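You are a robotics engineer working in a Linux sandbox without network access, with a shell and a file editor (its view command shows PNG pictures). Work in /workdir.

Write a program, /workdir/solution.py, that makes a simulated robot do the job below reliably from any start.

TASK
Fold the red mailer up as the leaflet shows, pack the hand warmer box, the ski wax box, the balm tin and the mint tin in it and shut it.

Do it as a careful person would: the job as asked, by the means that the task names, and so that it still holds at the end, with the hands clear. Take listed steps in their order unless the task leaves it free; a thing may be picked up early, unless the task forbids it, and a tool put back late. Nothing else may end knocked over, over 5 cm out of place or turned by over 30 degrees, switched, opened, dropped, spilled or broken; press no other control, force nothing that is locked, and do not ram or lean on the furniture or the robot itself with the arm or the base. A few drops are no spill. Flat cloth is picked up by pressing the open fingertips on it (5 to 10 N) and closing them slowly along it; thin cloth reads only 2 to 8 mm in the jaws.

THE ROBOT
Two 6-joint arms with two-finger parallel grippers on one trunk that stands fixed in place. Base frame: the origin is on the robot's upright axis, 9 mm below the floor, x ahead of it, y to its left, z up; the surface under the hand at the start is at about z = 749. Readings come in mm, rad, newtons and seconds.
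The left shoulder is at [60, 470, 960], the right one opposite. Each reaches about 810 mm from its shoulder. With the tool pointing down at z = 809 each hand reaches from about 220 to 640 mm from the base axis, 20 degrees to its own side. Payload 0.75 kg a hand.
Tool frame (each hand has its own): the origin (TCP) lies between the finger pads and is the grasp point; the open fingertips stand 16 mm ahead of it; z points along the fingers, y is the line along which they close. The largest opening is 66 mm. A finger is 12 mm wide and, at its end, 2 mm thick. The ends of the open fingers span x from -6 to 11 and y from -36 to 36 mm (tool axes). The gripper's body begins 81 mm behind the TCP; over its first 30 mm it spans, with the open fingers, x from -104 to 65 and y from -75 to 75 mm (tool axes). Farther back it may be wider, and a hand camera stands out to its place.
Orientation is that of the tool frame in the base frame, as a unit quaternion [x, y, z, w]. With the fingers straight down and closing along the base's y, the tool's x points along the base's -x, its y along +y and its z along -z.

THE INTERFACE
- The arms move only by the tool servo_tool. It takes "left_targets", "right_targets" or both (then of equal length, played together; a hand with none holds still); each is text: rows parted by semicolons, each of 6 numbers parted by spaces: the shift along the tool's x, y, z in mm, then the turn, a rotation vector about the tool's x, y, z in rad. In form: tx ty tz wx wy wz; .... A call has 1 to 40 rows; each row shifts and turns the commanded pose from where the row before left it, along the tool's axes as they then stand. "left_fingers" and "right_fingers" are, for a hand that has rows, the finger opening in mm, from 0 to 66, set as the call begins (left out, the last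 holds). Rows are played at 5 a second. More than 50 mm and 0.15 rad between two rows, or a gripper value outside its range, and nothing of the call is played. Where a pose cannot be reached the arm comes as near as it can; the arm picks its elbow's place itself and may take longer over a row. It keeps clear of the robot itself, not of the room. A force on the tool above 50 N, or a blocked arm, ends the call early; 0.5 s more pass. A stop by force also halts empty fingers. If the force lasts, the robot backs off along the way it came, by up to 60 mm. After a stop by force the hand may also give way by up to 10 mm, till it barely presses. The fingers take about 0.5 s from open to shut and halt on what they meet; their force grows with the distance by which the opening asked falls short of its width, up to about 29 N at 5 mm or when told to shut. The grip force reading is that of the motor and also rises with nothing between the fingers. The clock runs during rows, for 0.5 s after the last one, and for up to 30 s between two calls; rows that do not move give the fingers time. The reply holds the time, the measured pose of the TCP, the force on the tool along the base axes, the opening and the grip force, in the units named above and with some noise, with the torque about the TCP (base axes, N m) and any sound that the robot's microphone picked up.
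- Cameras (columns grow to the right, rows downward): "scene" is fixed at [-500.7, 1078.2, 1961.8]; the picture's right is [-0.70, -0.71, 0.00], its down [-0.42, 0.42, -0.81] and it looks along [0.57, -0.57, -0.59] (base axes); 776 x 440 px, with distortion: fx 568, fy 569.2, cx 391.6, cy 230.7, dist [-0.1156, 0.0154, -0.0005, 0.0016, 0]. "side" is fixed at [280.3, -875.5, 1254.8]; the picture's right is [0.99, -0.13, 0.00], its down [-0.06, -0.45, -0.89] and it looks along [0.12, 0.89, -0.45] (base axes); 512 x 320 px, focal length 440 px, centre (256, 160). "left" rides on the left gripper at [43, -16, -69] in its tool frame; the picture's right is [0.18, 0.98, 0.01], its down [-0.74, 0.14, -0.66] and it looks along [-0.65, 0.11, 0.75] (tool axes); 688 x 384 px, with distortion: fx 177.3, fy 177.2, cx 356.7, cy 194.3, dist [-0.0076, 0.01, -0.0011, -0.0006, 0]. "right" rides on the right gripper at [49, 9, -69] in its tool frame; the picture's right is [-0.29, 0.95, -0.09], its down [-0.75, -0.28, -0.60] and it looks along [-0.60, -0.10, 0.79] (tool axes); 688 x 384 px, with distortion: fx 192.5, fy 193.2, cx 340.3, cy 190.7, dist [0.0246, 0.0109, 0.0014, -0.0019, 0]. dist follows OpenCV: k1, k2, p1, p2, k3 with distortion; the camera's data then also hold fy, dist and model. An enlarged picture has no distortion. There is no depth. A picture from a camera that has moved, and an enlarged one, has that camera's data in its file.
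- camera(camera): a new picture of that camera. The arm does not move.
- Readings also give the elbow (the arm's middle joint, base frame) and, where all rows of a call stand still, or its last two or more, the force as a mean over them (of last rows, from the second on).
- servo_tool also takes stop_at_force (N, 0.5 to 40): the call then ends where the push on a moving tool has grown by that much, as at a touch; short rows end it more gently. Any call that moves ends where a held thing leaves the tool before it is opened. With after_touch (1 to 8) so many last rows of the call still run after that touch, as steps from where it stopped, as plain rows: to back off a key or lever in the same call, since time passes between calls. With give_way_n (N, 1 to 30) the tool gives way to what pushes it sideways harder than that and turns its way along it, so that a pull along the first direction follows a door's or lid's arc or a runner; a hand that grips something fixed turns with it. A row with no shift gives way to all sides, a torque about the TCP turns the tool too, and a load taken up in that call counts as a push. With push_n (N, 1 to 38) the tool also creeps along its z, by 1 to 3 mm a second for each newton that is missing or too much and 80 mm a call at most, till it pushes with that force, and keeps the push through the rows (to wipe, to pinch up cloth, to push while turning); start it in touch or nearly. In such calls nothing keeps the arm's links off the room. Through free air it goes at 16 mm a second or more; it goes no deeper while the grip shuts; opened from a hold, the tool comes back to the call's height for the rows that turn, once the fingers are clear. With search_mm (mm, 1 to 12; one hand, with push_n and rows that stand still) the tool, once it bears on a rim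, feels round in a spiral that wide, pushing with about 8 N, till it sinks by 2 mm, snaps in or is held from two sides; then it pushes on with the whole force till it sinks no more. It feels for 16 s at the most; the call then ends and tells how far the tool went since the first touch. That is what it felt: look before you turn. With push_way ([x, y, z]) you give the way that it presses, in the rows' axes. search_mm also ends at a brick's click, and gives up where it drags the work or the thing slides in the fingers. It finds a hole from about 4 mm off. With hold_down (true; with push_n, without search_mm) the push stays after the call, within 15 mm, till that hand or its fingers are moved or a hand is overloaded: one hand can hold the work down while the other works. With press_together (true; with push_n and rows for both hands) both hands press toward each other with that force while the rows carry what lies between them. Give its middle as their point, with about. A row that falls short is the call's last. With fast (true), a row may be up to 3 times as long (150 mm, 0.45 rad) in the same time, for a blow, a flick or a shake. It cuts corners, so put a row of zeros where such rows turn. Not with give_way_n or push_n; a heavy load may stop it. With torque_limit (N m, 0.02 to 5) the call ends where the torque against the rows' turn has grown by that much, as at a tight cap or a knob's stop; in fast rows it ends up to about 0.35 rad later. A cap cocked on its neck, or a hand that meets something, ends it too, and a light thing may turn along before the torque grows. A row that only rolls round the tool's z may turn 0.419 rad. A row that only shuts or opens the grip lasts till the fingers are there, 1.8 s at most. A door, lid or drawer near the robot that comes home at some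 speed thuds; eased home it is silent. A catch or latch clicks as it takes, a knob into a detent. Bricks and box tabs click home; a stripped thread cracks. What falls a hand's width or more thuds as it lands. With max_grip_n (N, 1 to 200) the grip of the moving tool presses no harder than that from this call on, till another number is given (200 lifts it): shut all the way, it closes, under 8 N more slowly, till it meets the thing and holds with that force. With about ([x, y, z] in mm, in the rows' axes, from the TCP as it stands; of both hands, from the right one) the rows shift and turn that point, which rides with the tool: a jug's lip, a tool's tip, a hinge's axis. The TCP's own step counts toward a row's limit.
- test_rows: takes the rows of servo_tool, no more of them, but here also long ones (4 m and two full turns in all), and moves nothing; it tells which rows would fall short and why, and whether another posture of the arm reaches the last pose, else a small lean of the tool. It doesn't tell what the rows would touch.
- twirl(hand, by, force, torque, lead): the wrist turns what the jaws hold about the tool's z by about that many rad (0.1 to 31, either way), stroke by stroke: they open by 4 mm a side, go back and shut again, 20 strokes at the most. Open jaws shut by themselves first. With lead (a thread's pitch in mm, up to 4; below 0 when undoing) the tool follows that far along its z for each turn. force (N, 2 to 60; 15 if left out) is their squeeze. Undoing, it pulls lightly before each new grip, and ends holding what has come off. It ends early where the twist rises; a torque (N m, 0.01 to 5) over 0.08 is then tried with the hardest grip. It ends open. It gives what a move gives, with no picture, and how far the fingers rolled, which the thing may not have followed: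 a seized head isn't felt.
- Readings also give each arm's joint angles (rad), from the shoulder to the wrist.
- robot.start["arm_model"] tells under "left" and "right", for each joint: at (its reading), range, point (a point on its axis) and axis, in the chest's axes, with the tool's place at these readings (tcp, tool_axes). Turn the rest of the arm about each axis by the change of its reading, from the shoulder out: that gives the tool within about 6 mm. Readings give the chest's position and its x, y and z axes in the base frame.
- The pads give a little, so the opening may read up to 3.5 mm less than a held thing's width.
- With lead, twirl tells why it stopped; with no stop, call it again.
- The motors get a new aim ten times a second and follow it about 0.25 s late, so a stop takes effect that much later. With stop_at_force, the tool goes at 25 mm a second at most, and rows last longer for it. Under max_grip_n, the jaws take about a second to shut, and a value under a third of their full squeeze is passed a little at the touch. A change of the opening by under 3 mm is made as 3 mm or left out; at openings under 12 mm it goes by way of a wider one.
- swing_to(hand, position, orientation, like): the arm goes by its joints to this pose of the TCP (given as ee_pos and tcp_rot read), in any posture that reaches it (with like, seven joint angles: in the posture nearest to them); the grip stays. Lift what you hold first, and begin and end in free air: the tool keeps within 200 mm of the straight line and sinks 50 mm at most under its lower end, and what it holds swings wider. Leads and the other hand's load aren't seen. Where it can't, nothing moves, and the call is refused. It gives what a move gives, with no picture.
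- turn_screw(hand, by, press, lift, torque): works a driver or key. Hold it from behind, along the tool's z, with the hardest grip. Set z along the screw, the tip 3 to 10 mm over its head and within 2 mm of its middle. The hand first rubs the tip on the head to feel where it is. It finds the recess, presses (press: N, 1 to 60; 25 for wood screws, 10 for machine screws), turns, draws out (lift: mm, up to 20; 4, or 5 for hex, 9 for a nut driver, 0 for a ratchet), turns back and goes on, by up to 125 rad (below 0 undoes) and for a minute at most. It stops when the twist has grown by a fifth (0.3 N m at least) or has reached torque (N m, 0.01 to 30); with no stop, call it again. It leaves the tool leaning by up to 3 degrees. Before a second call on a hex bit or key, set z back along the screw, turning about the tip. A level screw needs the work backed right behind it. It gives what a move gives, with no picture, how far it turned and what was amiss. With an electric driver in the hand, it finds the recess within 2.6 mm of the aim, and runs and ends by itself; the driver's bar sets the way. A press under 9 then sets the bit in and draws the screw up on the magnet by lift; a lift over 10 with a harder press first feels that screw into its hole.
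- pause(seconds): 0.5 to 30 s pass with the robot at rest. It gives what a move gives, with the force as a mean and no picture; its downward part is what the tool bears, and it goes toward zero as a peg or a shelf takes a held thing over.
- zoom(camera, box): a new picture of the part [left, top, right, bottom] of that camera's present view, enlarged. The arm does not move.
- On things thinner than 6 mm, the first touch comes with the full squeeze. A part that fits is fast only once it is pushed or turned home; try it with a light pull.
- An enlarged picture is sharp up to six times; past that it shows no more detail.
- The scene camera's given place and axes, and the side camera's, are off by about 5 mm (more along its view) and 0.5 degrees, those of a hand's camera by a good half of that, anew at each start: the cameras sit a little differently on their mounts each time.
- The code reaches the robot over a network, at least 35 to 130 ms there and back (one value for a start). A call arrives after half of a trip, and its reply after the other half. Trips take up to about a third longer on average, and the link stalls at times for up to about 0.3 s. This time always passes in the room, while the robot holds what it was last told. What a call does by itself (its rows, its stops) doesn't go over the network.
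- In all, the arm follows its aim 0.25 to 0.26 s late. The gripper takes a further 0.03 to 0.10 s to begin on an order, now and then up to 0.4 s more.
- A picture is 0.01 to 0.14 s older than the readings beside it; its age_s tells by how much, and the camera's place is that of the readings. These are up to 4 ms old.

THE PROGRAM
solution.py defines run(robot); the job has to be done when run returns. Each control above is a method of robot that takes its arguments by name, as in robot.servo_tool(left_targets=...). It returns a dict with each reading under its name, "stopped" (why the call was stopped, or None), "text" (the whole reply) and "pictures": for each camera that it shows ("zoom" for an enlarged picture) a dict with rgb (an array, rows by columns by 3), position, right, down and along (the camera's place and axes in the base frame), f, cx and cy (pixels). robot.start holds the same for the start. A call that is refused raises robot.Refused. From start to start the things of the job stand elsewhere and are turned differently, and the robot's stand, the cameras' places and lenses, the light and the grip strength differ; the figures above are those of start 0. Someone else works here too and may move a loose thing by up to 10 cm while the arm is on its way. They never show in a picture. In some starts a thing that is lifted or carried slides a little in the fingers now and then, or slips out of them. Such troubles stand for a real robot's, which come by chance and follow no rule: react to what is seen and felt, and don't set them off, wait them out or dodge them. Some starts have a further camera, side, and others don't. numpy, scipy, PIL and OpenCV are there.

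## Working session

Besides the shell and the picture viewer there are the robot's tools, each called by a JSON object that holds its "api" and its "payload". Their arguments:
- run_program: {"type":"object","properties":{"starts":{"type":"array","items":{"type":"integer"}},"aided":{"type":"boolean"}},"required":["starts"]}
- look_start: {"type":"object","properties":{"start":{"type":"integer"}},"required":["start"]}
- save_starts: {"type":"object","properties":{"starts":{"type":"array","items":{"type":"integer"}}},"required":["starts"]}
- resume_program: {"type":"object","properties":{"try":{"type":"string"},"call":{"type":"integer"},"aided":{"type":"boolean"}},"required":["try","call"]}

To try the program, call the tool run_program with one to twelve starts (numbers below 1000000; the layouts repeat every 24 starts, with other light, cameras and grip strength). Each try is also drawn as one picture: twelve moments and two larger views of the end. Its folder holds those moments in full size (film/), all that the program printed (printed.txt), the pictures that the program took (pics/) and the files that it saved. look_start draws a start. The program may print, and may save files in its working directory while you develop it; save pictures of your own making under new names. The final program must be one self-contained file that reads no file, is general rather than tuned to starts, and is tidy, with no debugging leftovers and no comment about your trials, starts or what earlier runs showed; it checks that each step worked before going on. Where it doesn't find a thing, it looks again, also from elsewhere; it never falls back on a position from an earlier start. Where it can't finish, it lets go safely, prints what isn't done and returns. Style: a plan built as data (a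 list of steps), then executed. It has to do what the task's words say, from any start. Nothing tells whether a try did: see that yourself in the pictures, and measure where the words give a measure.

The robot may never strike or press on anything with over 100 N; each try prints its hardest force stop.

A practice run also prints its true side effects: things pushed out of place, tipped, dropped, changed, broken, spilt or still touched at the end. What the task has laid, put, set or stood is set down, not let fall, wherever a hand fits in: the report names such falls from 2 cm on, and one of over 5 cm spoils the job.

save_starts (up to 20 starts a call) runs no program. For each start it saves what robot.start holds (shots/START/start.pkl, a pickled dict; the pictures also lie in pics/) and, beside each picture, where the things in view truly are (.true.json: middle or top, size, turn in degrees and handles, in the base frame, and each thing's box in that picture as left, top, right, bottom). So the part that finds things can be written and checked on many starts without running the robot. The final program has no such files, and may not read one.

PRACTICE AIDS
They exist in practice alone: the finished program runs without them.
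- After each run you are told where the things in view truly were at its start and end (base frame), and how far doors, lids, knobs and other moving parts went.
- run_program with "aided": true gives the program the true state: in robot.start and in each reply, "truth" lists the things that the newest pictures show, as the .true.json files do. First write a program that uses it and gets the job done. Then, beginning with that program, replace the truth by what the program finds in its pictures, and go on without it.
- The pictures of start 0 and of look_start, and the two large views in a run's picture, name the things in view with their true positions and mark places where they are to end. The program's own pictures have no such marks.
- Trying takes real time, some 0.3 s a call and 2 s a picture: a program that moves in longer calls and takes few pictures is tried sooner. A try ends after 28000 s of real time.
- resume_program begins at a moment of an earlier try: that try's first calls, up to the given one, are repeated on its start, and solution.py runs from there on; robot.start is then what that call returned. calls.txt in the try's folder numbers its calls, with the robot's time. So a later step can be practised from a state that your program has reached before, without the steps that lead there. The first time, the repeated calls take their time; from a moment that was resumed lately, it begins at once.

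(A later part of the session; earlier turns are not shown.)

```bash
cd /workdir && ls && wc -l src/* && cat mk.sh && cat /tmp/o.py && cat exp/dev3.py
```

```text
__pycache__
exp
f2.sh
f24.sh
l.sh
last
mk.sh
pics
r.sh
runs
shots
solution.py
src
src_old
src_v1
src_v2
src_v3
src_v4
src_v5
src_v6
start0
t.sh
tools
v.sh
w.sh
x.sh
   125 src/10_kin.py
   118 src/20_model.py
    74 src/25_grips.py
   109 src/30_arms.py
   248 src/35_rig.py
   118 src/40_views.py
   283 src/45_sight.py
   239 src/50_survey.py
    98 src/55_mover.py
   211 src/57_handler.py
   185 src/60_folds.py
   184 src/65_packer.py
    51 src/70_plan.py
  2043 total
#!/bin/bash
cd /workdir; for f in src/*.py "$@"; do cat $f; printf '\n\n'; done > solution.py; python3 -m py_compile solution.py
STOP_AFTER=1
def shift(s,goal):
    home=s.box.copy()
    def items(): return ' '.join('%d,%d'%tuple(apply(inv(s.tbox),s.titems[g.name]['centre'])[:2].round()) for g in s.goods)
    way=s.shifting(list(itertools.islice(s.routes(goal,-1),10)),[]);say('#',way.hand,items())
    s.pinch(way);held=way.poses[2]
    for step,up in ((5,3),(5,9),(12,9),(12,3)):
        for route in (way.route,way.route[::-1][1:]+[np.eye(4)]):
            s.work({way.hand:[raised(T,up-3)@held for T in route[:-1]]+[route[-1]@held]},step=step);s.photograph(way.hand);say('#',step,up,items(),s.m)
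    raise Stop()
Packer.shift=shift
import pickle,traceback,time,sys
np.set_printoptions(precision=1,suppress=True,linewidth=200)
NAMES={'front wall':'front','back wall':'back','lid':'lid','tuck flap':'tuck'}
for a,b in (('left','-'),('right','+')):
    for c,d in (('outer wall','outer'),('wall top','top'),('inner wall','inner'),('front ear','front ear'),('back ear','back ear'),('lid wing','wing')): NAMES[a+' '+c]=d+b
def short(k): return k.replace('front ear','fe').replace('back ear','be').replace('outer','o').replace('inner','i').replace('top','t').replace('wing','w').replace('front','F').replace('back','B')
LOG=open('log.txt','w',buffering=1)
def say(*a): LOG.write(' '.join(map(str,a))+'\n')
def print(*a): say('##',*a)
SHOWN={};SPLIT=();STOP_AFTER=3;STOP_AT=None;STATE=None;STATES=None
class Stop(Exception): pass
class Count:
    def __init__(s,r): s.r=r;s.n=0;s.start=r.start;s.Refused=r.Refused
    def __getattr__(s,k):
        def f(**a): s.n+=1;return getattr(s.r,k)(**a)
        return f
Plain=Packer
class Packer(Plain):
    def __init__(s,robot):
        global P;P=s
        s.tfolds=dict.fromkeys(CREASES,0.);s.titems={};s.tbox=None;s.shots=[];s.off=np.eye(4);s.troubles=0;s.states={};s.m=None
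        super().__init__(Count(robot))
        if STATE: s.restore(pickle.loads(STATE))
        s.take(robot.start)
    def state(s):
        d={k:v for k,v in s.__dict__.items() if k not in ('robot','arms','latest','shots','goods','states','last','heard','unsure')}
        d['goods']=[g.__dict__ for g in s.goods];d['unsure']=s.unsure.data[::2].astype(np.float32) if s.unsure else None;d['arms']={h:a.__dict__ for h,a in s.arms.items()};d['n']=s.robot.n
        return pickle.dumps(d)
    def restore(s,d):
        for g,v in zip(s.goods,d.pop('goods')): g.__dict__.update(v)
        for h,v in d.pop('arms').items(): s.arms[h].__dict__.update(v)
        s.robot.n=d.pop('n')+2;s.__dict__.update(d);s.contents=[apply(g.seat,g.points()) for g in s.goods if g.seat is not None];s.unsure=cKDTree(s.unsure);s.screens=s.screens or [s.stand[[1,16,494,509]]] if len(s.stand) else []
    def take(s,r):
        super().take(r);s.t=r.get('time_s',0);s.fresh=set();s.last=r;s.truth(r)
        ex=[l for l in r['text'].split('\n') if not l.startswith(('left_','right_','time_s','chest','left joints','right joints','stops so'))]
        if ex: say('  TEXT',str(ex).replace('; the commanded pose is now the measured one','')[:160])
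    def truth(s,r):
        for t in r.get('truth',[]):
            if t['name']=='red mailer': s.tbox=pose(turn(EZ,t['yaw']),(*t['centre'][:2],t['centre'][2]-1.4));s.m=(t['centre'],t['yaw'],t['tilt'])
            elif 'now' in t: s.tfolds[NAMES[t['name'][11:]]]=t['now'];s.fresh.add(NAMES[t['name'][11:]])
            elif 'centre' in t:
                o=s.titems.get(t['name'],t);s.titems[t['name']]=t
                if np.abs(vec(*o['centre'])-t['centre']).max()>2: say('  moved',t['name'],t['centre'],t['yaw'],t.get('tilt'),'in box',apply(inv(s.tbox),t['centre']))
    def photograph(s,hand,margin=4):
        r=s.robot.camera(camera=hand);pic=r['pictures'][hand];s.truth(r)
        s.shots.append(dict(hand=hand,pic={**pic,'rgb':None},n=s.robot.n,arms={h:(a.q,a.width) for h,a in s.arms.items()},t=s.t,tbox=s.tbox,tfolds=dict(s.tfolds),fresh=set(s.fresh),x=s.unknowns(),items=dict(s.titems),off=s.off,why=[f.name for f in traceback.extract_stack()][-6:]))
        s.shots[-1]['png']=cv2.imencode('.png',np.asarray(pic['rgb']))[1]
        view=s.latest[hand]=View(pic,s.arms[hand]);s.screen(view,margin)
        if hand in s.redness: view.judge(*s.redness[hand])
        return view
    def calibrate(s):
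        v=super().calibrate()
        if s.m: s.off=s.box@inv(s.tbox);say('# cal',s.box[:3,3]-s.tbox[:3,3])
        return v
    def err(s,least=0):
        if not s.m: return ''
        D=inv(s.off@s.tbox)@s.box;return ('d%d,%d,%d'%tuple(np.round([*D[:2,3],heading(D)])) if np.abs([*D[:2,3],heading(D)]).max()>=least else '')+(' tilt%d'%s.m[2] if s.m[2]>1 else '')
    def look(s,h,*c):
        n=len(s.shots);who=sys._getframe(1).f_code.co_name;t0=time.process_time();x0=s.unknowns()
        try: super().look(h,*c)
        finally:
            for sh in s.shots[n:]: sh['look']=(n,c,x0)
            fr=set().union(*[sh['fresh'] for sh in s.shots[n:]])
            say('# %s c%d t%d v%d:%d cpu%d'%(who,s.robot.n,s.t,n,len(s.shots)-n,time.process_time()-t0),'(%.0f %.0f %.0f)'%tuple(s.unknowns()[:3]),s.err(),' '.join('%s=%.0f'%(short(k),v)+('/%.0f'%s.tfolds[k] if k in fr and abs(v-s.tfolds[k])>3 else '') for k,v in s.folds.items() if (k in c and len(c)<16) or (k in fr and abs(v-s.tfolds[k])>5) or abs(v-x0[4+CREASES.index(k)])>5))
        s.states[s.robot.n]=s.state()
        if STOP_AT and STOP_AT(s): raise Stop()
    def glance(s,h):
        try: super().glance(h)
        finally: say('   glance v%d'%(len(s.shots)-1))
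    def spot(s,g):
        n=len(s.shots);super().spot(g);t=s.titems.get(g.name)
        if t: say(' spot',g.name,len(s.shots)-n,g.pose[:2,3]-apply(s.off,t['centre'])[:2],g.size-t['size'][1::-1],'%.0f'%((heading(g.pose)-t['yaw'])%180-90))
    def misplacement(s,h,g,place):
        r=None
        try: r=super().misplacement(h,g,place);return r
        finally:
            t=s.titems.get(g.name);say(' mis v%d'%(len(s.shots)-1),g.name,r is not None and r@place[:3,:2],t and apply(inv(place)@s.off,t['centre']),t and t.get('tilt'));s.shots[-1]['mis']=(g.name,g.size,place)
    def play(s,aims,*a,**k):
        f=sys._getframe(1)
        while f.f_code.co_name in ('move','work','grip','bear_down'): f=f.f_back
        while f.f_code.co_name in SPLIT and len(next(iter(aims.values())))>4:
            super().play({h:p[:4] for h,p in aims.items()},*a,**k);s.line('.',aims);aims={h:p[4:] for h,p in aims.items()}
        try: super().play(aims,*a,**k)
        finally:
            if f.f_code.co_name not in ('look','travel','spot','look_round'):
                s.line(f.f_code.co_name,aims)
    def swing(s,h,q):
        super().swing(h,q);a=s.arms[h]
        if np.linalg.norm(a.lag())>9 and sys._getframe(1).f_code.co_name=='travel': say('  SWING c%d'%s.robot.n,h,a.lag(),np.degrees(a.aim),np.degrees(a.q-a.aim),a.force)
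    def line(s,name,hands):
        for h in hands:
            a=s.arms[h]
            if np.linalg.norm(a.lag())>14: say('  LAG',h,np.degrees(a.aim).round(),np.degrees(a.q-a.aim),a.force)
        ch={k:v for k,v in s.tfolds.items() if abs(v-SHOWN.get(k,0))>=1.5};SHOWN.update(ch)
        say('  ',name[:5],'c%d'%s.robot.n,*['%s %d,%d,%d w%.1f'%(h[0],*np.round(tip_of(inv(s.box)@a.true_pose())-tip_of(inv(s.box)@a.true_pose(a.aim))),a.width) for h in hands for a in [s.arms[h]]],s.err(3),' '.join('%s=%.0f'%(short(k),v) for k,v in ch.items()));SHOWN['name']=name
    def recover(s):
        e=sys.exc_info()[1];say('## at',[(f.name,f.lineno) for f in traceback.extract_tb(e.__traceback__)][1:],'c%d'%s.robot.n)
        s.troubles+=1
        if s.troubles>=STOP_AFTER: raise Stop()
        super().recover()
plain_run=run
def run(robot):
    global STATE
    if STATES: STATE=min(STATES,key=lambda d:abs(pickle.loads(d)['t']-robot.start['time_s']))
    if STATE: robot.start['pictures']={h:robot.camera(camera=h)['pictures'][h] for h in HANDS};d=pickle.loads(STATE)['arms'];[robot.start.setdefault(h+k,v) for h in HANDS for k,v in (('_joint angles',np.insert(d[h]['q']*vec(*[-SIDE[h],1,1,-SIDE[h],1,-SIDE[h]]),2,0)),('_gripper_width',66),('_force',[0,0,0]))]
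    try: plain_run(robot)
    except Stop: say('## stop')
    except Exception as e: say('## CRASH',traceback.format_exc()[-900:])
    pickle.dump(dict(shots=P.shots,x=P.unknowns(),redness=P.redness,start=robot.start),open('shots.pkl','wb'));pickle.dump(P.states,open('states.pkl','wb'))
```

```bash
cd /workdir && cat src/55_mover.py src/57_handler.py
```

```text
# ---------------------------------------------------------------- moving the goods

WORK_WIDTH = 330                     # the table is kept bare this far to either side of the robot's middle
LIFT = 35                            # height at which things are carried over the table
BASE = np.eye(4)


def grasp(place, lean, tilt=0):
    """Fingers on both long sides of a thing that lies at this pose, the wrist leaning toward its near end."""
    R = turn(EY, tilt)
    return place @ tool_at((0, 0, 7 + abs(tilt) / 6), R @ turn(EX, lean) @ EZ, R @ EX)


class Mover(Surveyor):
    """Carries the goods."""

    def carrying_ways(self, good, route, leans, tilts=(0,), rolls=ROLLS):
        """Ways to pick a thing up and to take it through the poses of a route. On the way there the mailer is given
        a wide berth; the hand turns early, late or all along."""
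        around, ways = self.card_points(), []
        berth = np.vstack([around[k::6] + turn(EZ, 60 * k) @ EX * 32 for k in range(6)])
        for angle, lean, tilt in itertools.product(range(0, 360, 30 if good.round else 180), leans, tilts):
            start = grasp(good.pose @ pose(turn(EZ, angle)), lean, tilt)
            up, first, *rest = raised(start, LIFT), *[grasp(T, lean) for T in route]
            for turned in (0.5, 0.9, 0.1)[:1 if good.round else 3]:
                halfway = pose(blend(up, first, turned)[:3, :3], blend(up, first, 0.5)[:3, 3])
                transit = filled([up, halfway, first], 50, 0.3)
                scenes = [around] * 3 + [berth] * (len(transit) - 1)
                scenes += [around if T[2, 3] > self.table + LIFT else NOTHING for T in route[1:]]
                ways += [Way(hand, [raised(start, 45), start] + transit + rest, min(66, good.size[0] + 16), scenes,
                             rolls=rolls, note=route) for hand in HANDS if SIDE[hand] * good.pose[1, 3] > -150]
        return ways

    def carry(self, good, way, exactly=False):
        """Pick a thing up and set it down, or else put it back. exactly: allow for how it sits in the fingers."""
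        def is_held():
            return abs(arm.width - good.size[0] + 1) < 7

        hand, arm = way.hand, self.arms[way.hand]
        self.mind_things(but=good)
        self.withdraw(OTHER[hand])
        self.begin([way], frame=BASE)
        (_, start, *transit), route = np.split(way.poses @ self.rolls[hand], [1 - len(way.note)])
        if not np.linalg.norm(self.misplacement(hand, good, good.pose)) < 7:
            raise Trouble("the %s has been moved" % good.name)
        self.move({hand: [start]}, step=8)
        self.grip(hand, 0, 9)
        if not is_held():
            raise Trouble("the fingers missed the " + good.name)
        try:
            self.move({hand: transit}, step=14)
            if exactly:
                route = pose(p=-np.nan_to_num(self.misplacement(hand, good, way.note[0]))) @ route
                self.check_place(self.latest[hand])
            self.move({hand: route[:-1]}, step=14)
            self.move({hand: route[-1:]}, step=3)
            if arm.lag()[2] > 7 or not is_held():
                raise Trouble("the %s has not got to its place" % good.name)
        except Trouble:
            self.swing(hand, arm.q)
            if is_held():
                path = [start, *transit, *route]
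                reached = np.argmin([steps_between(T, arm.true_pose(), 1, 0.02) for T in path])
                self.move({hand: path[reached::-1]}, step=10)
            raise
        self.grip(hand, min(66, arm.width + 7))
        self.move({hand: [raised(route[-1], max(T[2, 3] for T in way.note) - way.note[-1][2, 3])]})

    def set_down(self, good, spots):
        """Carry a thing to the first of these spots on the table that is free and within reach."""
        self.mind_things(but=good)
        taken = cKDTree(np.vstack([self.things, self.card_points()]) * (1, 1, 0))

        def is_free(place):
            points = apply(place, good.points())
            return min(self.on_table(points), *self.unsure.query(points)[0], *taken.query(points * (1, 1, 0))[0]) > 28

        places = list(filter(is_free, (self.placed(x, y, -90) for x, y, _ in spots)))[:12]
        for tilts, place in itertools.product(((0,), (12, -12)), places):
            way = self.rate(self.carrying_ways(good, [raised(place, LIFT), raised(place, 10), place], (0, 21, 35, 45), tilts),
                            BASE, 0.1)[1]
            if way:
                self.carry(good, way)
                good.pose = place
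                self.mind_things()
                return
        raise NoWay("there is no way to move the " + good.name)

    def park(self, good):
        """Set a thing down out of the way, on its own side of the table."""
        spots = block(range(240, 621, 20), np.sign(good.pose[1, 3]) * np.arange(WORK_WIDTH + 40, 500, 20), (0,))
        self.set_down(good, sorted(spots, key=lambda at: abs(abs(at[1]) - 410) + 0.3 * abs(at[0] - 420) + 2 * max(0, 330 - at[0])))

    def fetch(self, good):
        """Set a thing down where it is easier to pick up."""
        spots = block(range(340, 481, 20), np.sign(good.pose[1, 3]) * np.arange(200, 420, 20), (0,))
        spots = spots[np.linalg.norm((spots - good.pose[:3, 3])[:, :2], axis=1) > 30]
        self.set_down(good, sorted(spots, key=lambda at: abs(abs(at[1]) - 280) + abs(at[0] - 410)))
# ---------------------------------------------------------------- taking hold of the mailer and shifting it

WORK_PLACE, LEEWAY = vec(395, -25, -95), vec(25, 40, 12)      # x, y and turn of the mailer that suit both arms
MIDDLE = vec(0, 60, 0)               # of the flat blank
CRANK = 40                           # degrees by which the hand tips to lift a flat flap
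SETTING = 8                          # seconds for which a crease is held, so that it springs back less
LIFTED = 12                          # degrees from which a finger gets under a flap
RAISED = 25                          # degrees from which a hand gets round a wall

# Flaps with a free edge: a point on the crease, the way from there to the edge in degrees, and how far that is.
Flap = collections.namedtuple("Flap", "root toward length")
FLAPS = {"front ear+": Flap((90, -73), 0, 46.5), "front ear-": Flap((-90, -73), 180, 46.5),
         "back ear+": Flap((90, 73), 0, 46.5), "back ear-": Flap((-90, 73), 180, 46.5),
         "wing+": Flap((82, 169), 0, 48.7), "wing-": Flap((-82, 169), 180, 48.7), "tuck": Flap((0, 208.5), 90, 51.2)}


def from_edge(flap, by):
    return flap.root + turn(EZ, flap.toward)[:2, 0] * (flap.length - by)


class Pinch(Way):
    """A way to take a panel by its faces, with the hand set as for the first key, and to lead it through the rest:
    one leg for each key, and a last one that carries the mailer through the poses of a route. The fingertips come
    and go along the panel as it stands by itself."""

    def __init__(self, hand, folds, panel, at, toward, *keys, route=(), rolls=ROLLS):
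        def grip(angles):
            return pinch_pose(angles, panel, at, toward, self.thick)

        def along(angles, T):
            return [pose(p=tip_of(backed(grip(angles), by)) - tip_of(T)) @ T for by in (0, 35)]

        wall = [name for name in CREASES if panel.startswith("outer") and name[-1] == panel[-1] and "wing" not in name]
        self.thick, self.route = WALL if wall else CARD, route
        self.stages = [[{**folds, **keys[0]}]]
        self.folds = {crease: max(folds[crease], 0.6 * angle - 5) for crease, angle in keys[0].items()}
        for key in keys[1:]:
            self.stages.append(stages(self.stages[-1][-1], key))
            self.folds.update(key)
        (held,), *self.legs = [list(map(grip, leg)) for leg in self.stages]
        poses, after = sum(self.legs, along(folds, held)[::-1] + [held]), {**folds, **self.folds}
        scenes = [card(angles, panel, *wall) for angles in sum(self.stages, [folds, folds])]
        end, last = route[-1] if route else np.eye(4), poses[-1]
        self.legs += [[T @ last for T in route]] * bool(route)
        poses += [T @ last for T in route] + [end @ T for T in along(after, last)]
        scenes += [apply(T, scenes[-1]) for T in route] + [apply(end, card(after, panel, *wall))] * 2
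        super().__init__(hand, poses, self.thick + 3, scenes, rolls=rolls)


def by_side_wall(side, lean=25):
    """Arguments for a Pinch on a finished side wall."""
    return "outer" + TAG[side], (side * 134, -5), 90 - side * (90 + lean), {}


class Handler(Mover):
    """Takes hold of the card, and shifts the mailer to where the arms have room for the next fold."""

    def pinch(self, way, opening=26, first=True):
        """Take hold of the card. first: the other hand does not hold it."""
        if first:
            self.withdraw(OTHER[way.hand])
        self.begin([way], opening)
        if first:
            self.glance(way.hand)
        self.work({way.hand: way.poses[1:2]}, step=8)
        self.work({way.hand: [way.poses[2]] * 3}, opening=0, max_grip_n=200 if way.thick == CARD else 20)
        if not 0.3 * way.thick < self.arms[way.hand].width < way.thick + 2:
            raise Trouble("the fingers missed the card")

    def lead_on(self, way, presses=()):
        """presses: for each leg after which the crease is given time to set, the force that holds it down."""
        self.folds.update(way.folds)
        for leg, press in itertools.zip_longest(way.legs, presses):
            self.work({way.hand: leg}, step=12, push=(0, 0, -(press or 0)))
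            if press is not None:
                self.wait(SETTING)

    def let_go(self, hand, opening=26, by=35):
        arm = self.arms[hand]
        self.grip(hand, opening)
        self.move({hand: [backed(arm.true_pose(arm.aim), by)]}, step=12)

    def fold(self, way, *presses, first=True):
        self.pinch(way, first=first)
        self.lead_on(way, presses)
        self.grip(way.hand, 26)
        self.work({way.hand: way.poses[-2:]}, step=10)

    def cranking(self, flap):
        """Ways to lift a flat flap. A fingertip that bears on a crease sticks in it, so it is set well behind."""
        at = from_edge(FLAPS[flap], self.random.uniform(60, 62))
        around = card(self.folds, *[c for c, T in panel_poses(self.folds).items() if T[2, 2] > 0.98], flap, PANELS[flap][0])
        stances = [functools.partial(crank_pose, flap, at, lean) for lean in (0, 20, -20)]
        return [Way(hand, [stance(0, 66, 25), stance(0, 66), stance(CRANK, 66), stance(20, 66, 45)], 66, [around] * 4,
                    bears=(*at, 0), note=(flap, stance)) for hand in HANDS for stance in stances]

    def crank(self, way):
        """Lift a flat flap off the table: one fingertip pins the card down, the other draws the flap's edge up."""
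        hand, (flap, stance) = way.hand, way.note
        arm, least = self.arms[hand], FLAPS[flap].length + 0.5
        push = self.box[:3, :3] @ np.cross(PANELS[flap][2], EZ) - 25 * EZ
        self.withdraw(OTHER[hand])
        self.begin([way])
        self.glance(hand)
        down = stance(self.random.uniform(-1.7, -1.1), arm.width)
        self.work({hand: [raised(down, 8)]})
        self.work({hand: [down]}, step=3)
        self.work({hand: [down]}, push=push * EZ)
        self.work({hand: [down] * 5}, push=push * EZ, opening=least, max_grip_n=11)
        if arm.width > least + 1.5:
            self.folds[flap] = CRANK / 2
            tipping = [stance(s * CRANK, arm.width - (arm.width - least) * s * s / 2) for s in np.linspace(0.1, 1, 8)]
            self.work({hand: tipping}, push=push)
            self.work({hand: tipping[-1:]}, loose=True)
            self.work({hand: [stance(CRANK, 66)] * 3}, opening=66)
            self.work({hand: [stance(CRANK, 66, 10), way.poses[-1]]})
        else:
            self.work({hand: [raised(down, 25)]})
        self.look(hand, flap)

    def standing(self, box, shape, things):
        """How well the mailer lies at this pose: clear of other things, and with its floor on the table."""
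        gap = things.query(apply(box, shape), distance_upper_bound=30)[0].min()
        return min(1, (gap - 8) / 18, (self.on_table(apply(box, CARD_POINTS["floor"])) + 25) / 30)

    def routes(self, goal, sense):
        """Rows of poses by which the mailer gets to a pose without brushing anything, turning in this sense."""
        shape, things = card(self.folds)[::2], cKDTree(self.things)
        first, last = [np.r_[apply(T, MIDDLE)[:2], heading(T)] for T in (self.box, goal)]
        last[2] = first[2] + sense * ((sense * (last[2] - first[2]) + 30) % 360 - 30)
        need = min(0.3, self.standing(self.box, shape, things) - 0.25)
        for k in range(120):
            via = (first + last) / 2 + self.random.normal(size=3) * (8, 8, 2) * min(k, 12)
            route = [self.placed(*at) @ pose(p=-MIDDLE) for a, b in ((first, via), (via, last))
                     for at in np.linspace(a, b, 2 + int(np.linalg.norm((a - b) * (1, 1, 3)) / 25))[1:]]
            if all(self.standing(T, shape, things) > need for T in route):
                yield route

    def holds(self, flaps):
        """How the mailer can be held as it is folded now, or by these flaps: arguments for a Pinch."""
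        if "inner-" in self.fast:
            return [by_side_wall(side, lean) for side in TAG for lean in (25, 40)]
        front = self.folds["front"]
        by_front = [("front", (x, -91), skew - 90, {"front": max(50, front)}) for x in (30, -30) for skew in (0, 35, -35)]
        by_flap = [(name, from_edge(FLAPS[name], 16), FLAPS[name].toward + skew, {name: max(50, self.folds[name])})
                   for name in flaps for skew in (0, 35, -35)]
        return by_front if front > 55 else by_flap + [(*hold, {"front": 90}) for hold in by_front if front > RAISED]

    def shifting(self, routes, flaps):
        """A way to slide the mailer along one of these routes or, if no arm can go that far, a part of it; or None."""
        for share, route in itertools.product((1, 0.6, 0.3), routes):
            route = [inv(self.box) @ T for T in route[:math.ceil(share * len(route))]]
            ways = [Pinch(hand, self.folds, *hold, route=[raised(T, 3) for T in route] + route[-1:])
                    for hold in self.holds(flaps) for hand in HANDS]
            way = self.rate(ways, self.box, 0.2 * share)[1]
            if way:
                return way
        return None

    def shift(self, goal):
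        """Slide the mailer to a pose by a flap; where none is to be had, lift one."""
        sense = math.copysign(1, heading(inv(self.box) @ goal))
        for _ in range(12):
            routes = list(itertools.islice(self.routes(goal, sense), 10))
            way = self.shifting(routes, [flap for flap in FLAPS if self.folds[flap] > LIFTED])
            if way:
                end = self.box @ way.route[-1]
                self.fold(way)
                self.box = end
                self.look(way.hand, *way.folds)
                if np.allclose(end, goal):
                    return
                continue
            flat = [flap for flap in FLAPS if self.folds[flap] <= LIFTED
                    and self.folds["front" if "front" in flap else "back"] < RAISED]
            cranks = filter(None, (self.rate(self.cranking(flap), self.box, 0.15)[1] for flap in flat))
            way = next((way for way in cranks if self.shifting(routes, way.note[:1])), None)
            if way:
                self.crank(way)
            else:
                sense = -sense
        raise NoWay("there is no way to shift the mailer")

    def arrange(self, choices):
        """See that the mailer lies where the arms have room for a move. choices gives, for each part of the move,
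        the ways to do it; the best way for each part is returned."""
        def merit(at, least):
            box = self.placed(*at)
            worst = min(0.8, self.standing(box, shape, things))
            for ways in parts:
                if worst > least:
                    worst = min(worst, self.rate(ways, box, least)[0])
            return worst

        for enough in (0.45, 0.25, 0.1, 0):
            parts, shape, things, place = choices(), card(self.folds)[::2], cKDTree(self.things), self.unknowns()[PLACE]
            now = merit(place, -2)
            best = now - 0.2
            for k in range(400 * (now < enough)):
                at = (self.random.normal(WORK_PLACE, LEEWAY * (0.3 + k / 80)) if k < 240 and k % 4 < 3
                      else self.random.normal(place, LEEWAY / 3))
                detour = 0.04 * np.linalg.norm((at - WORK_PLACE) / LEEWAY)
                found = merit(at, best + detour) - detour
                if found > best + 1e-6:
                    best, place = found, at
            if now > 0 and best < now + 0.05:
                return [self.rate(ways, self.box)[1] for ways in parts]
            if merit(place, 0) <= 0:
                break
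            self.shift(self.placed(*place))
        raise NoWay("the mailer has no place where the arms have room")
```

```bash
cd /workdir && cat src/60_folds.py src/65_packer.py src/70_plan.py
```

```text
# ---------------------------------------------------------------- folding the walls

class Folder(Handler):
    """The moves that make a tray of the blank. The mailer is so light that it always has to be held."""

    def __init__(self, robot):
        super().__init__(robot)
        self.flattened = 0           # how often the front wall has been folded as far as it goes

    def lead_by_ear(self, wall, sides, angles):
        """Fold the front or back wall up by an ear. angles: of the ear and the wall; the crease sets at the third."""
        s = 1 if wall == "back" else -1
        way, = self.arrange(lambda: [[
            Pinch(hand, self.folds, ear, (side * 118, s * 87), 90 - side * (90 - s * 45), *[{ear: a, wall: b} for a, b in angles])
            for side in sides for ear in [wall + " ear" + TAG[side]] for hand in HANDS]])
        self.fold(way, None, 0)
        self.look(way.hand, *way.folds)

    def lift_wall(self, wall):
        """No finger gets under a flat wall, so first an ear is lifted, and then the wall by it."""
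        def lifted():
            return [side for side in TAG if self.folds[wall + " ear" + TAG[side]] > LIFTED]

        def choices():
            return [self.cranking(wall + " ear+") + self.cranking(wall + " ear-")]

        if lifted():
            return self.lead_by_ear(wall, lifted(), ((60, self.folds[wall]), (30, 40), (0, 95), (10, 60)))
        way = self.rate(*choices(), self.box, 0.15)[1] or self.arrange(choices)[0]
        if not lifted():
            self.crank(way)

    def raise_front(self):
        """Fold the front wall far over the floor, so that it springs back no farther than upright."""
        def choices():
            keys = {"front": max(50, self.folds["front"])}, {"front": 138}, {"front": 144}, {"front": 92}
            return [[Pinch(hand, self.folds, "front", (-30 * SIDE[hand], -88), -90 - skew * SIDE[hand], *keys)
                     for hand in HANDS for skew in (0, 30)]]

        if self.folds["front"] < RAISED:
            return self.lift_wall("front")
        way, = self.arrange(choices)
        self.fold(way, None, 22)
        self.flattened += 1
        self.look(way.hand, "front", "front ear+", "front ear-")

    def raise_back(self):
        if self.folds["back"] < RAISED:
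            return self.lift_wall("back")
        self.lead_by_ear("back", TAG, ((10, max(58, self.folds["back"])), (0, 80), (0, 140), (0, 78)))

    def steadying(self, side, route=()):
        """Ways for the hand on one side to hold the front wall upright."""
        return [Pinch(WORKER[side], self.folds, "front", (side * x, -85), -90 + side * skew, {}, {"front": 88}, route=route)
                for x, skew in ((50, 25),)]

    def fold_ears(self, side):
        """Sweep both ears of a side far in with the shut fingertips, while the other hand holds the front wall."""
        def sweep(wall, y):
            def at(angle, out):
                return outside_point({wall: walls[wall], ear: angle}, ear, (side * (90 + out), y), 2)

            ear = wall + " ear" + TAG[side]
            first = min(self.folds[ear], 20)
            tips = [at(first - 22, 70), at(first - 35, 40)] + [at(angle, 35) for angle in np.linspace(first, 150, 11)]
            return [tool_at(p, (side, 0, 1), EY) for p in tips + [at(110, 35), at(80, 38), (side * 155, 0, 30)]]

        hand, walls = WORKER[side], {"front": 88, "back": self.folds["back"]}
        way = Way(hand, sweep("back", 71.5) + sweep("front", -71.5), 0)
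        _, hold = self.arrange(lambda: [[way], self.steadying(-side)])
        self.pinch(hold)
        self.lead_on(hold)
        self.begin([way])
        self.folds.update(dict.fromkeys(ears(side), 82))
        for poses in np.split(way.poses, 2):
            self.work({hand: poses[:-3]}, step=10)
            self.wait(SETTING)
            self.work({hand: poses[-3:]}, step=10)
        self.let_go(hold.hand)
        self.look(hand, *ears(side), "back")

    def crease_strip(self, side):
        """Slide the fingers along a side strip to its top crease, and fold both that and the strip's foot. The other
        hand tips the mailer, so that a finger gets under the strip."""
        def at_top(outer, slope, out=57.0):
            x, _, z = turn(-EY, outer) @ EX * out + (93.3, 0, 1.4)
            return scoop_pose(side, x, z, slope)

        hand = WORKER[side]
        scoop = [scoop_pose(side, x, z, 45) for x, z in ((244, 38), (240, 20), (194, 20), (175, 40))] + [at_top(35, 45)]
        bend = [at_top(50, 52), at_top(68, 68), at_top(85, 85), at_top(70, 92, 58), at_top(50, 100, 59),
                at_top(30, 108, 60), at_top(10, 112, 60), at_top(30, 105, 60), at_top(45, 98, 60)]
        way = Way(hand, scoop + bend + [backed(bend[-1], 75)], 4)
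        way.scenes = [card(self.folds, *strip(side))] * len(way.poses)
        tipped = pose(p=PANELS["back"][1]) @ pose(turn(EX, -13)) @ pose(p=-PANELS["back"][1])
        _, hold = self.arrange(lambda: [[way], self.steadying(-side, [tipped])])
        self.pinch(hold)
        self.lead_on(hold)
        self.begin([way], 38)
        self.work({hand: scoop[1:3]}, step=8)
        self.work({hold.hand: hold.legs[0][-1:]}, step=8)
        if side * self.arms[hand].lag() @ self.box[:3, 0] > 8:
            raise Trouble("the fingers met the side strip's edge")
        self.work({hand: scoop[3:]}, step=8, opening=22)
        self.grip(hand, 0)
        if not 0.8 < self.arms[hand].width < 4.5:
            raise Trouble("the fingers missed the side strip")
        self.folds.update(zip(strip(side), (30, 57, 2)))
        self.work({hand: bend[:-2]})
        self.wait(SETTING)
        self.work({hand: bend[-2:]})
        self.let_go(hand, 24, 75)
        self.let_go(hold.hand)
        self.look(hand, *strip(side)[:2])

    def roll_strip(self, side):
        """Raise a side strip and roll it in over the ears till its tab clicks home. The ears are low enough only
        while the front and back walls stand upright, so the other hand holds up the back wall."""
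        hand, outer, ear = WORKER[side], self.folds["outer" + TAG[side]], "back ear" + TAG[-side]
        rise = [straddle(side, *angles) for angles in np.linspace((min(outer, 70) - 12, 57, 2), (84, 69, 2), 6)]
        roll = [straddle(side, 88, 78, 5)] + [straddle(side, 90, 90, angle) for angle in np.linspace(10, 64, 4)]
        way = Way(hand, [backed(rise[0][0], 15)] + [T for T, _ in rise + roll] + [wall_grip(side, 17, lean=-10)], 30)
        way.scenes = [card({**self.folds, "back": 90}, *strip(side), *ears(side), "floor", "front")] * len(way.poses)
        if ear in self.fast:
            _, hold = self.arrange(lambda: [[way], [Pinch(OTHER[hand], self.folds, *by_side_wall(-side))]])
            self.pinch(hold)
            self.work({hold.hand: hold.poses[2:3]}, push=(0, 0, -3))
        else:
            _, hold = self.arrange(lambda: [[way], [Pinch(OTHER[hand], self.folds, ear, (-side * 117, 87), 90 + side * 34,
                                                          {}, {ear: 80, "back": max(72, self.folds["back"])}, {"back": 90})]])
            self.pinch(hold)
            self.work({hold.hand: hold.legs[0]})
        self.begin([way], rise[-1][1])
        self.work({hand: [T for T, _ in rise]}, step=10, loose=True)
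        if ear not in self.fast:
            self.work({hold.hand: hold.legs[1]})
        self.heard = ""
        self.folds.update(zip(strip(side), (52, 57, 62)))
        for T, opening in roll:
            self.work({hand: [T]}, opening=opening, step=8, loose=True, max_grip_n=10)
        self.seat_tab(side)
        self.let_go(hold.hand, 28)
        self.look(hand, *strip(side)[::2], *ears(-side))

    def seat_tab(self, side):
        """Squeeze a rolled wall at its foot, rock it and let it go, till its tab is heard to click; then press it home."""
        def work(T, **options):
            self.work({WORKER[side]: [T] * 3}, step=4, loose=True, **options)

        for lean in (8, 8, 12, 12, 15, 15):
            work(wall_grip(side, 15, 26, lean=-4), opening=26)
            work(wall_grip(side, 15, 14, lean=lean), opening=0, max_grip_n=18)
            work(wall_grip(side, 17, lean=-lean))
            work(wall_grip(side, 15), push=(0, 0, -20))
            work(wall_grip(side, 16))
            work(wall_grip(side, 17), opening=26)
            if "click" in self.heard:
                self.fast |= {*strip(side), *ears(side), "front", "back"}
                self.folds.update(dict.fromkeys(self.fast, 89.5))
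                break
        work(backed(wall_grip(side, 17), 70))
        if "click" in self.heard:
            on_top = pose(p=(-side * 1.5, 0, 0)) @ wall_grip(side, 63)
            work(raised(on_top, 12), opening=0)
            work(on_top)
            work(on_top, push=(0, 0, -8))
            self.wait(SETTING)
            work(raised(on_top, 25))

    def roll_side(self, side):
        outer, top, inner = strip(side)
        if self.folds[outer] < 15 and min(self.folds[ear] for ear in ears(side)) < 55:
            self.fold_ears(side)
        elif self.folds[top] + self.folds[inner] < 32:
            self.crease_strip(side)
        else:
            self.roll_strip(side)


def strip(side):
    return [name + TAG[side] for name in ("outer", "top", "inner")]


def ears(side):
    return [name + TAG[side] for name in ("front ear", "back ear")]
# ---------------------------------------------------------------- packing and shutting

# The shut fingers lie on edge across the left wall; a flat fingertip would get caught in its creases.
ON_WALL = tool_at((-90, 1, 66), turn(EZ, 25) @ turn(EY, 26) @ -EX, turn(EZ, 25) @ EY)
HOLDING_DOWN = Way("left", [raised(backed(ON_WALL, 30), 10), raised(ON_WALL, 9), ON_WALL], 0)


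class Packer(Folder):
    """The moves that fill the tray and shut its lid."""

    def __init__(self, robot):
        super().__init__(robot)
        self.pressed_home = False    # whether the lid was felt to go right down

    def in_the_way(self):
        return [good for good in self.goods
                if good.seat is None and np.abs(apply(good.pose, good.points())[:, 1]).min() < WORK_WIDTH]

    def clear_table(self):
        for good in sorted(self.in_the_way(), key=lambda good: -abs(good.pose[1, 3])):
            self.spot(good)
            try:
                self.park(good)
            except NoWay:
                continue

    def pack(self, good, side, under=None):
        """Lay a thing in one half of the tray, lengthwise from front to back. A long one is slid against the back
        wall, so that the tuck flap has room in front of it."""
        self.spot(good)
        if np.all(np.abs(apply(inv(self.box), good.pose[:3, 3])[:2]) < (80, 45)):
            return self.note_packed(good, inv(self.box) @ good.pose)
        rear = 52 - good.size[1] / 2
        x, y, z = (under.seat[0, 3], 6, CARD + Good.height) if under else (side * (53.5 - good.size[0] / 2), rear, CARD)
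        hand, down = HANDS[int(good.pose[1, 3] < 0)], min(y, max(0.5, rear - 7))
        route = [pose(p=at) for at in ((-SIDE[hand] * 215, -25, LIFT), (-SIDE[hand] * 160, -25, 72), (x, -10, 72),
                                       (x, down, 72), (x, down, z + 8), (x, y, z + 3), (x, y, z))]
        self.arrange(lambda: [[Way(hand, [grasp(T, 21) for T in route], 60, rolls=ROLLS[:1])]])
        self.mind_things(but=good)
        way = self.rate(self.carrying_ways(good, self.box @ route, (22, 27), rolls=ROLLS[:1]), BASE)[1]
        if way is None:
            return self.fetch(good)
        self.carry(good, way, exactly=True)
        self.note_packed(good, route[-1])
        self.look(hand)
        if np.linalg.norm((self.box @ good.seat - way.note[-1])[:3, 3]) > 15:
            good.pose, good.seat = raised(way.note[-1], -z), None
            self.contents.pop()
            raise Trouble("the mailer has moved while the %s was put in" % good.name)

    def note_packed(self, good, seat):
        good.pose, good.seat = None, seat
        self.contents.append(apply(seat, good.points()))
        self.mind_things()

    def wing_pinching(self, side, *keys):
        return Pinch(WORKER[side], self.folds, "wing" + TAG[side], (side * 114, 172), 90 - side * 55, {}, *keys,
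                     rolls=[ROLLS[side < 0]])

    def fold_flaps(self):
        """Fold the tuck flap and the lid's wings in, each while the other hand holds a wing."""
        right, left = (self.wing_pinching(side, {"wing" + TAG[side]: 112}, {"wing" + TAG[side]: 60}) for side in (1, -1))
        tuck = Pinch("left", self.folds, "tuck", (-58, 240), 158, {}, {"tuck": 116}, {"tuck": 64})
        self.arrange(lambda: [[right], [left], [tuck]])
        self.pinch(right)
        if self.folds["tuck"] < 40:
            self.fold(tuck, first=False)
        self.pinch(left, first=False)
        self.lead_on(left)
        self.lead_on(right)
        for hand in HANDS:
            self.let_go(hand)
        self.look("right", "tuck", "wing+", "wing-")

    def is_tucked(self):
        return self.folds["lid"] > 64 and self.folds["lid"] + self.folds["tuck"] > 155

    def closing(self):
        """A way to shut the lid with one fingertip on it and one on the tuck flap; its note holds, for each pose, the
        lid's angle and the opening."""
        def astride(lid, tuck, out=35, opening=None, slope=None):
            folds = {**self.folds, "lid": max(lid, self.folds["lid"] - 1), "tuck": tuck}
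            on_tuck, on_lid = outside_point(folds, "tuck", (5, 208.5 + out)), outside_point(folds, "lid", (5, 175.5))
            across = unit(on_tuck - on_lid) if slope is None else turn(EX, slope) @ -EY
            opening = opening or np.linalg.norm(on_tuck - on_lid)
            return tool_at(on_lid + across * opening / 2, np.cross(across, EX) + 0.35 * EX, across), (lid, opening)

        tuck = max(50, self.folds["tuck"])
        folding = ((43, tuck), (44, tuck + 12), (45, 90), (47, 105), (51, 122), (59, 123), (65, 118), (72, 107, 27),
                   (73, 90, 35, 40, 14))
        lowering = (78, 90, 35, 60, 2), (84, 90, 35, 60, 0), (90, 90, 35, 60, 0)
        poses, note = zip(*(astride(*key) for key in folding * (not self.is_tucked()) + lowering))
        return Way("right", [backed(poses[0], 35), *poses], note[0][1], note=note)

    def hold_down(self):
        self.begin([HOLDING_DOWN])
        self.work({"left": HOLDING_DOWN.poses[1:]}, step=5)
        self.work({"left": HOLDING_DOWN.poses[2:]}, push=(0, 0, -13))

    def tuck_wings(self):
        """Lower the lid with its wings held in, till the side walls keep them. The left hand goes on holding it."""
        def poked(folds, off=0):
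            return tool_at(outside_point(folds, "wing+", (118, 174), 2.5 + off), (0.8, 0, 0.6), EY)

        def choices():
            keys = ({}, {"wing-": 85, "wing+": self.folds["wing+"] + 6}, {"wing-": 100, "wing+": 78},
                    {"wing-": 96, "wing+": 108}, {"lid": 43}, {"wing-": 92, "wing+": 90})
            pins = [Pinch("left", self.folds, "wing-", (-121, 177), toward, *keys, rolls=ROLLS[1:]) for toward in (122, 126, 130)]
            between = sum(pins[0].stages, [])
            pokes = [poked({**self.folds, "wing+": self.folds["wing+"] - 15}, 12), *map(poked, between), poked(between[-1], 40)]
            return [pins, [Way("right", pokes, 0, rolls=ROLLS[:1])], [self.closing()], [HOLDING_DOWN]]

        pin, poke, *_ = self.arrange(choices)
        self.pinch(pin, 22)
        self.begin([poke])
        self.work({"left": pin.poses[2:-2], "right": poke.poses[1:-1]}, step=6, loose=True)
        if self.arms["left"].lag()[2] > 10:
            self.work({"left": pin.poses[-3:1:-1], "right": poke.poses[-2:0:-1]}, step=6, loose=True)
            raise Trouble("the lid's wings have not gone in")
        self.work({"right": poke.poses[-1:]}, loose=True)
        self.folds.update(pin.folds)

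    def reopen(self):
        """Bend a half shut lid right back, so that it stays open and its tuck flap can be swung in anew."""
        keys = {}, {"lid": -14, "tuck": 52}, {"lid": -2}
        way, _ = self.arrange(lambda: [[Pinch("right", self.folds, "tuck", (60, 238), toward, *keys)
                                        for toward in (10, -5, -20)], [HOLDING_DOWN]])
        self.pinch(way)
        self.hold_down()
        self.lead_on(way, [0])
        self.work({"left": [HOLDING_DOWN.poses[1], pose(p=(-45, -35, 15)) @ ON_WALL]}, step=8)
        self.let_go("right")
        self.folds.update({"wing+": 60, "wing-": 60})
        self.look("right", "lid", "tuck", "wing+", "wing-")

    def shut(self):
        """Bend the tuck flap in behind the front wall and press the lid down."""
        is_open = self.folds["lid"] < 30
        if is_open:
            self.tuck_wings()
        elif self.is_tucked():
            self.withdraw("left")
        else:
            return self.reopen()
        close = self.begin([self.closing()])
        self.work({"right": close.poses[1:2]}, step=6)
        if is_open:
            self.let_go("left", 12, 25)
            self.move({"left": [pose(p=self.box[:3, :3] @ (-50, 0, 20)) @ self.arms["left"].true_pose()]})
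        self.hold_down()
        press = 0
        for T, (lid, opening) in zip(close.poses[1:], close.note):
            press = self.bear_down("right", T, press, 8 * (lid > 55), opening=opening, step=6, loose=True, max_grip_n=15)
        self.work({"right": [close.poses[-1]] * 2}, push=(0, 0, -8))
        short = self.arms["right"].lag()[2]
        self.pressed_home = short < 7
        self.folds.update({"lid": 91 if self.pressed_home else 91 - short, "tuck": 90})
        self.work({"left": HOLDING_DOWN.poses[::-1]}, step=8)
        self.wait(SETTING)
        self.work({"right": [raised(close.poses[-1], 60)]})
        self.look("right", "lid", "tuck", "wing+", "wing-")

    def release(self):
        """Open each hand that is at work and draw it back."""
        for hand, arm in self.arms.items():
            around = np.vstack([self.card_points(), self.things])
            if self.clearance(hand, arm.q, arm.width, around) < 15:
                with contextlib.suppress(Trouble):
                    self.swing(hand, arm.q)
                    self.grip(hand, min(66, arm.width + 18))
                T = arm.true_pose()
                for away in (backed(T, 60), raised(backed(T, 35), 25), raised(T, 50), backed(T, 25)):
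                    with contextlib.suppress(Trouble):
                        self.swing(hand, arm.q)
                        self.move({hand: [away]}, step=10, loose=True)
                        break

    def recover(self):
        """After a move has failed: let go and see how things stand."""
        if self.unsure is not None:
            self.release()
            self.mind_things()
            with contextlib.suppress(Trouble):
                self.look("right", *CREASES)
# ---------------------------------------------------------------- the plan

Step = collections.namedtuple("Step", "what move done")
ROUNDS = 7                           # a step's move is repeated till the step is done, at most so often


def make_plan(p):
    def folded(least, *creases):
        return lambda: min(p.folds[crease] for crease in creases) >= least

    def packing(good, side, under=None):
        return Step("pack the " + good.name, lambda: p.pack(good, side, under), lambda: good.seat is not None)

    warmer, wax, balm, mint = p.goods
    return [
        Step("find the mailer and the things to pack", p.survey, lambda: p.unsure is not None),
        Step("clear the middle of the table", p.clear_table, lambda: not p.in_the_way()),
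        Step("fold the front wall up", p.raise_front, lambda: p.folds["front"] >= 90 - 8 * p.flattened),
        Step("fold the back wall up", p.raise_back, folded(54, "back")),
        Step("fold the left ears in", lambda: p.fold_ears(-1), folded(55, *ears(-1))),
        Step("fold the right ears in", lambda: p.fold_ears(1), folded(55, *ears(1))),
        Step("raise the right side wall and roll it in", lambda: p.roll_side(1), lambda: "inner+" in p.fast),
        Step("raise the left side wall and roll it in", lambda: p.roll_side(-1), lambda: "inner-" in p.fast),
        packing(warmer, -1),
        packing(wax, 1),
        packing(balm, -1, warmer),
        packing(mint, 1, wax),
        Step("fold the tuck flap and the lid's wings", p.fold_flaps, folded(40, "tuck", "wing+", "wing-")),
        Step("shut the lid", p.shut, lambda: p.pressed_home and p.folds["lid"] > 78),
    ]


def run(robot):
    packer = Packer(robot)
    plan = make_plan(packer)
    for k, step in enumerate(plan):
        for _ in range(ROUNDS):
            if not step.done() and not packer.lost:
                try:
                    step.move()
                except Trouble as trouble:
                    print("While trying to %s: %s." % (step.what, trouble))
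                    packer.recover()
        if not step.done() or packer.lost:
            print("Not done: " + "; ".join(step.what for step in plan[k:]) + ".")
            break
    else:
        print("The mailer is folded, packed and shut.")
    for hand in HANDS:
        with contextlib.suppress(Trouble):
            packer.withdraw(hand)
```

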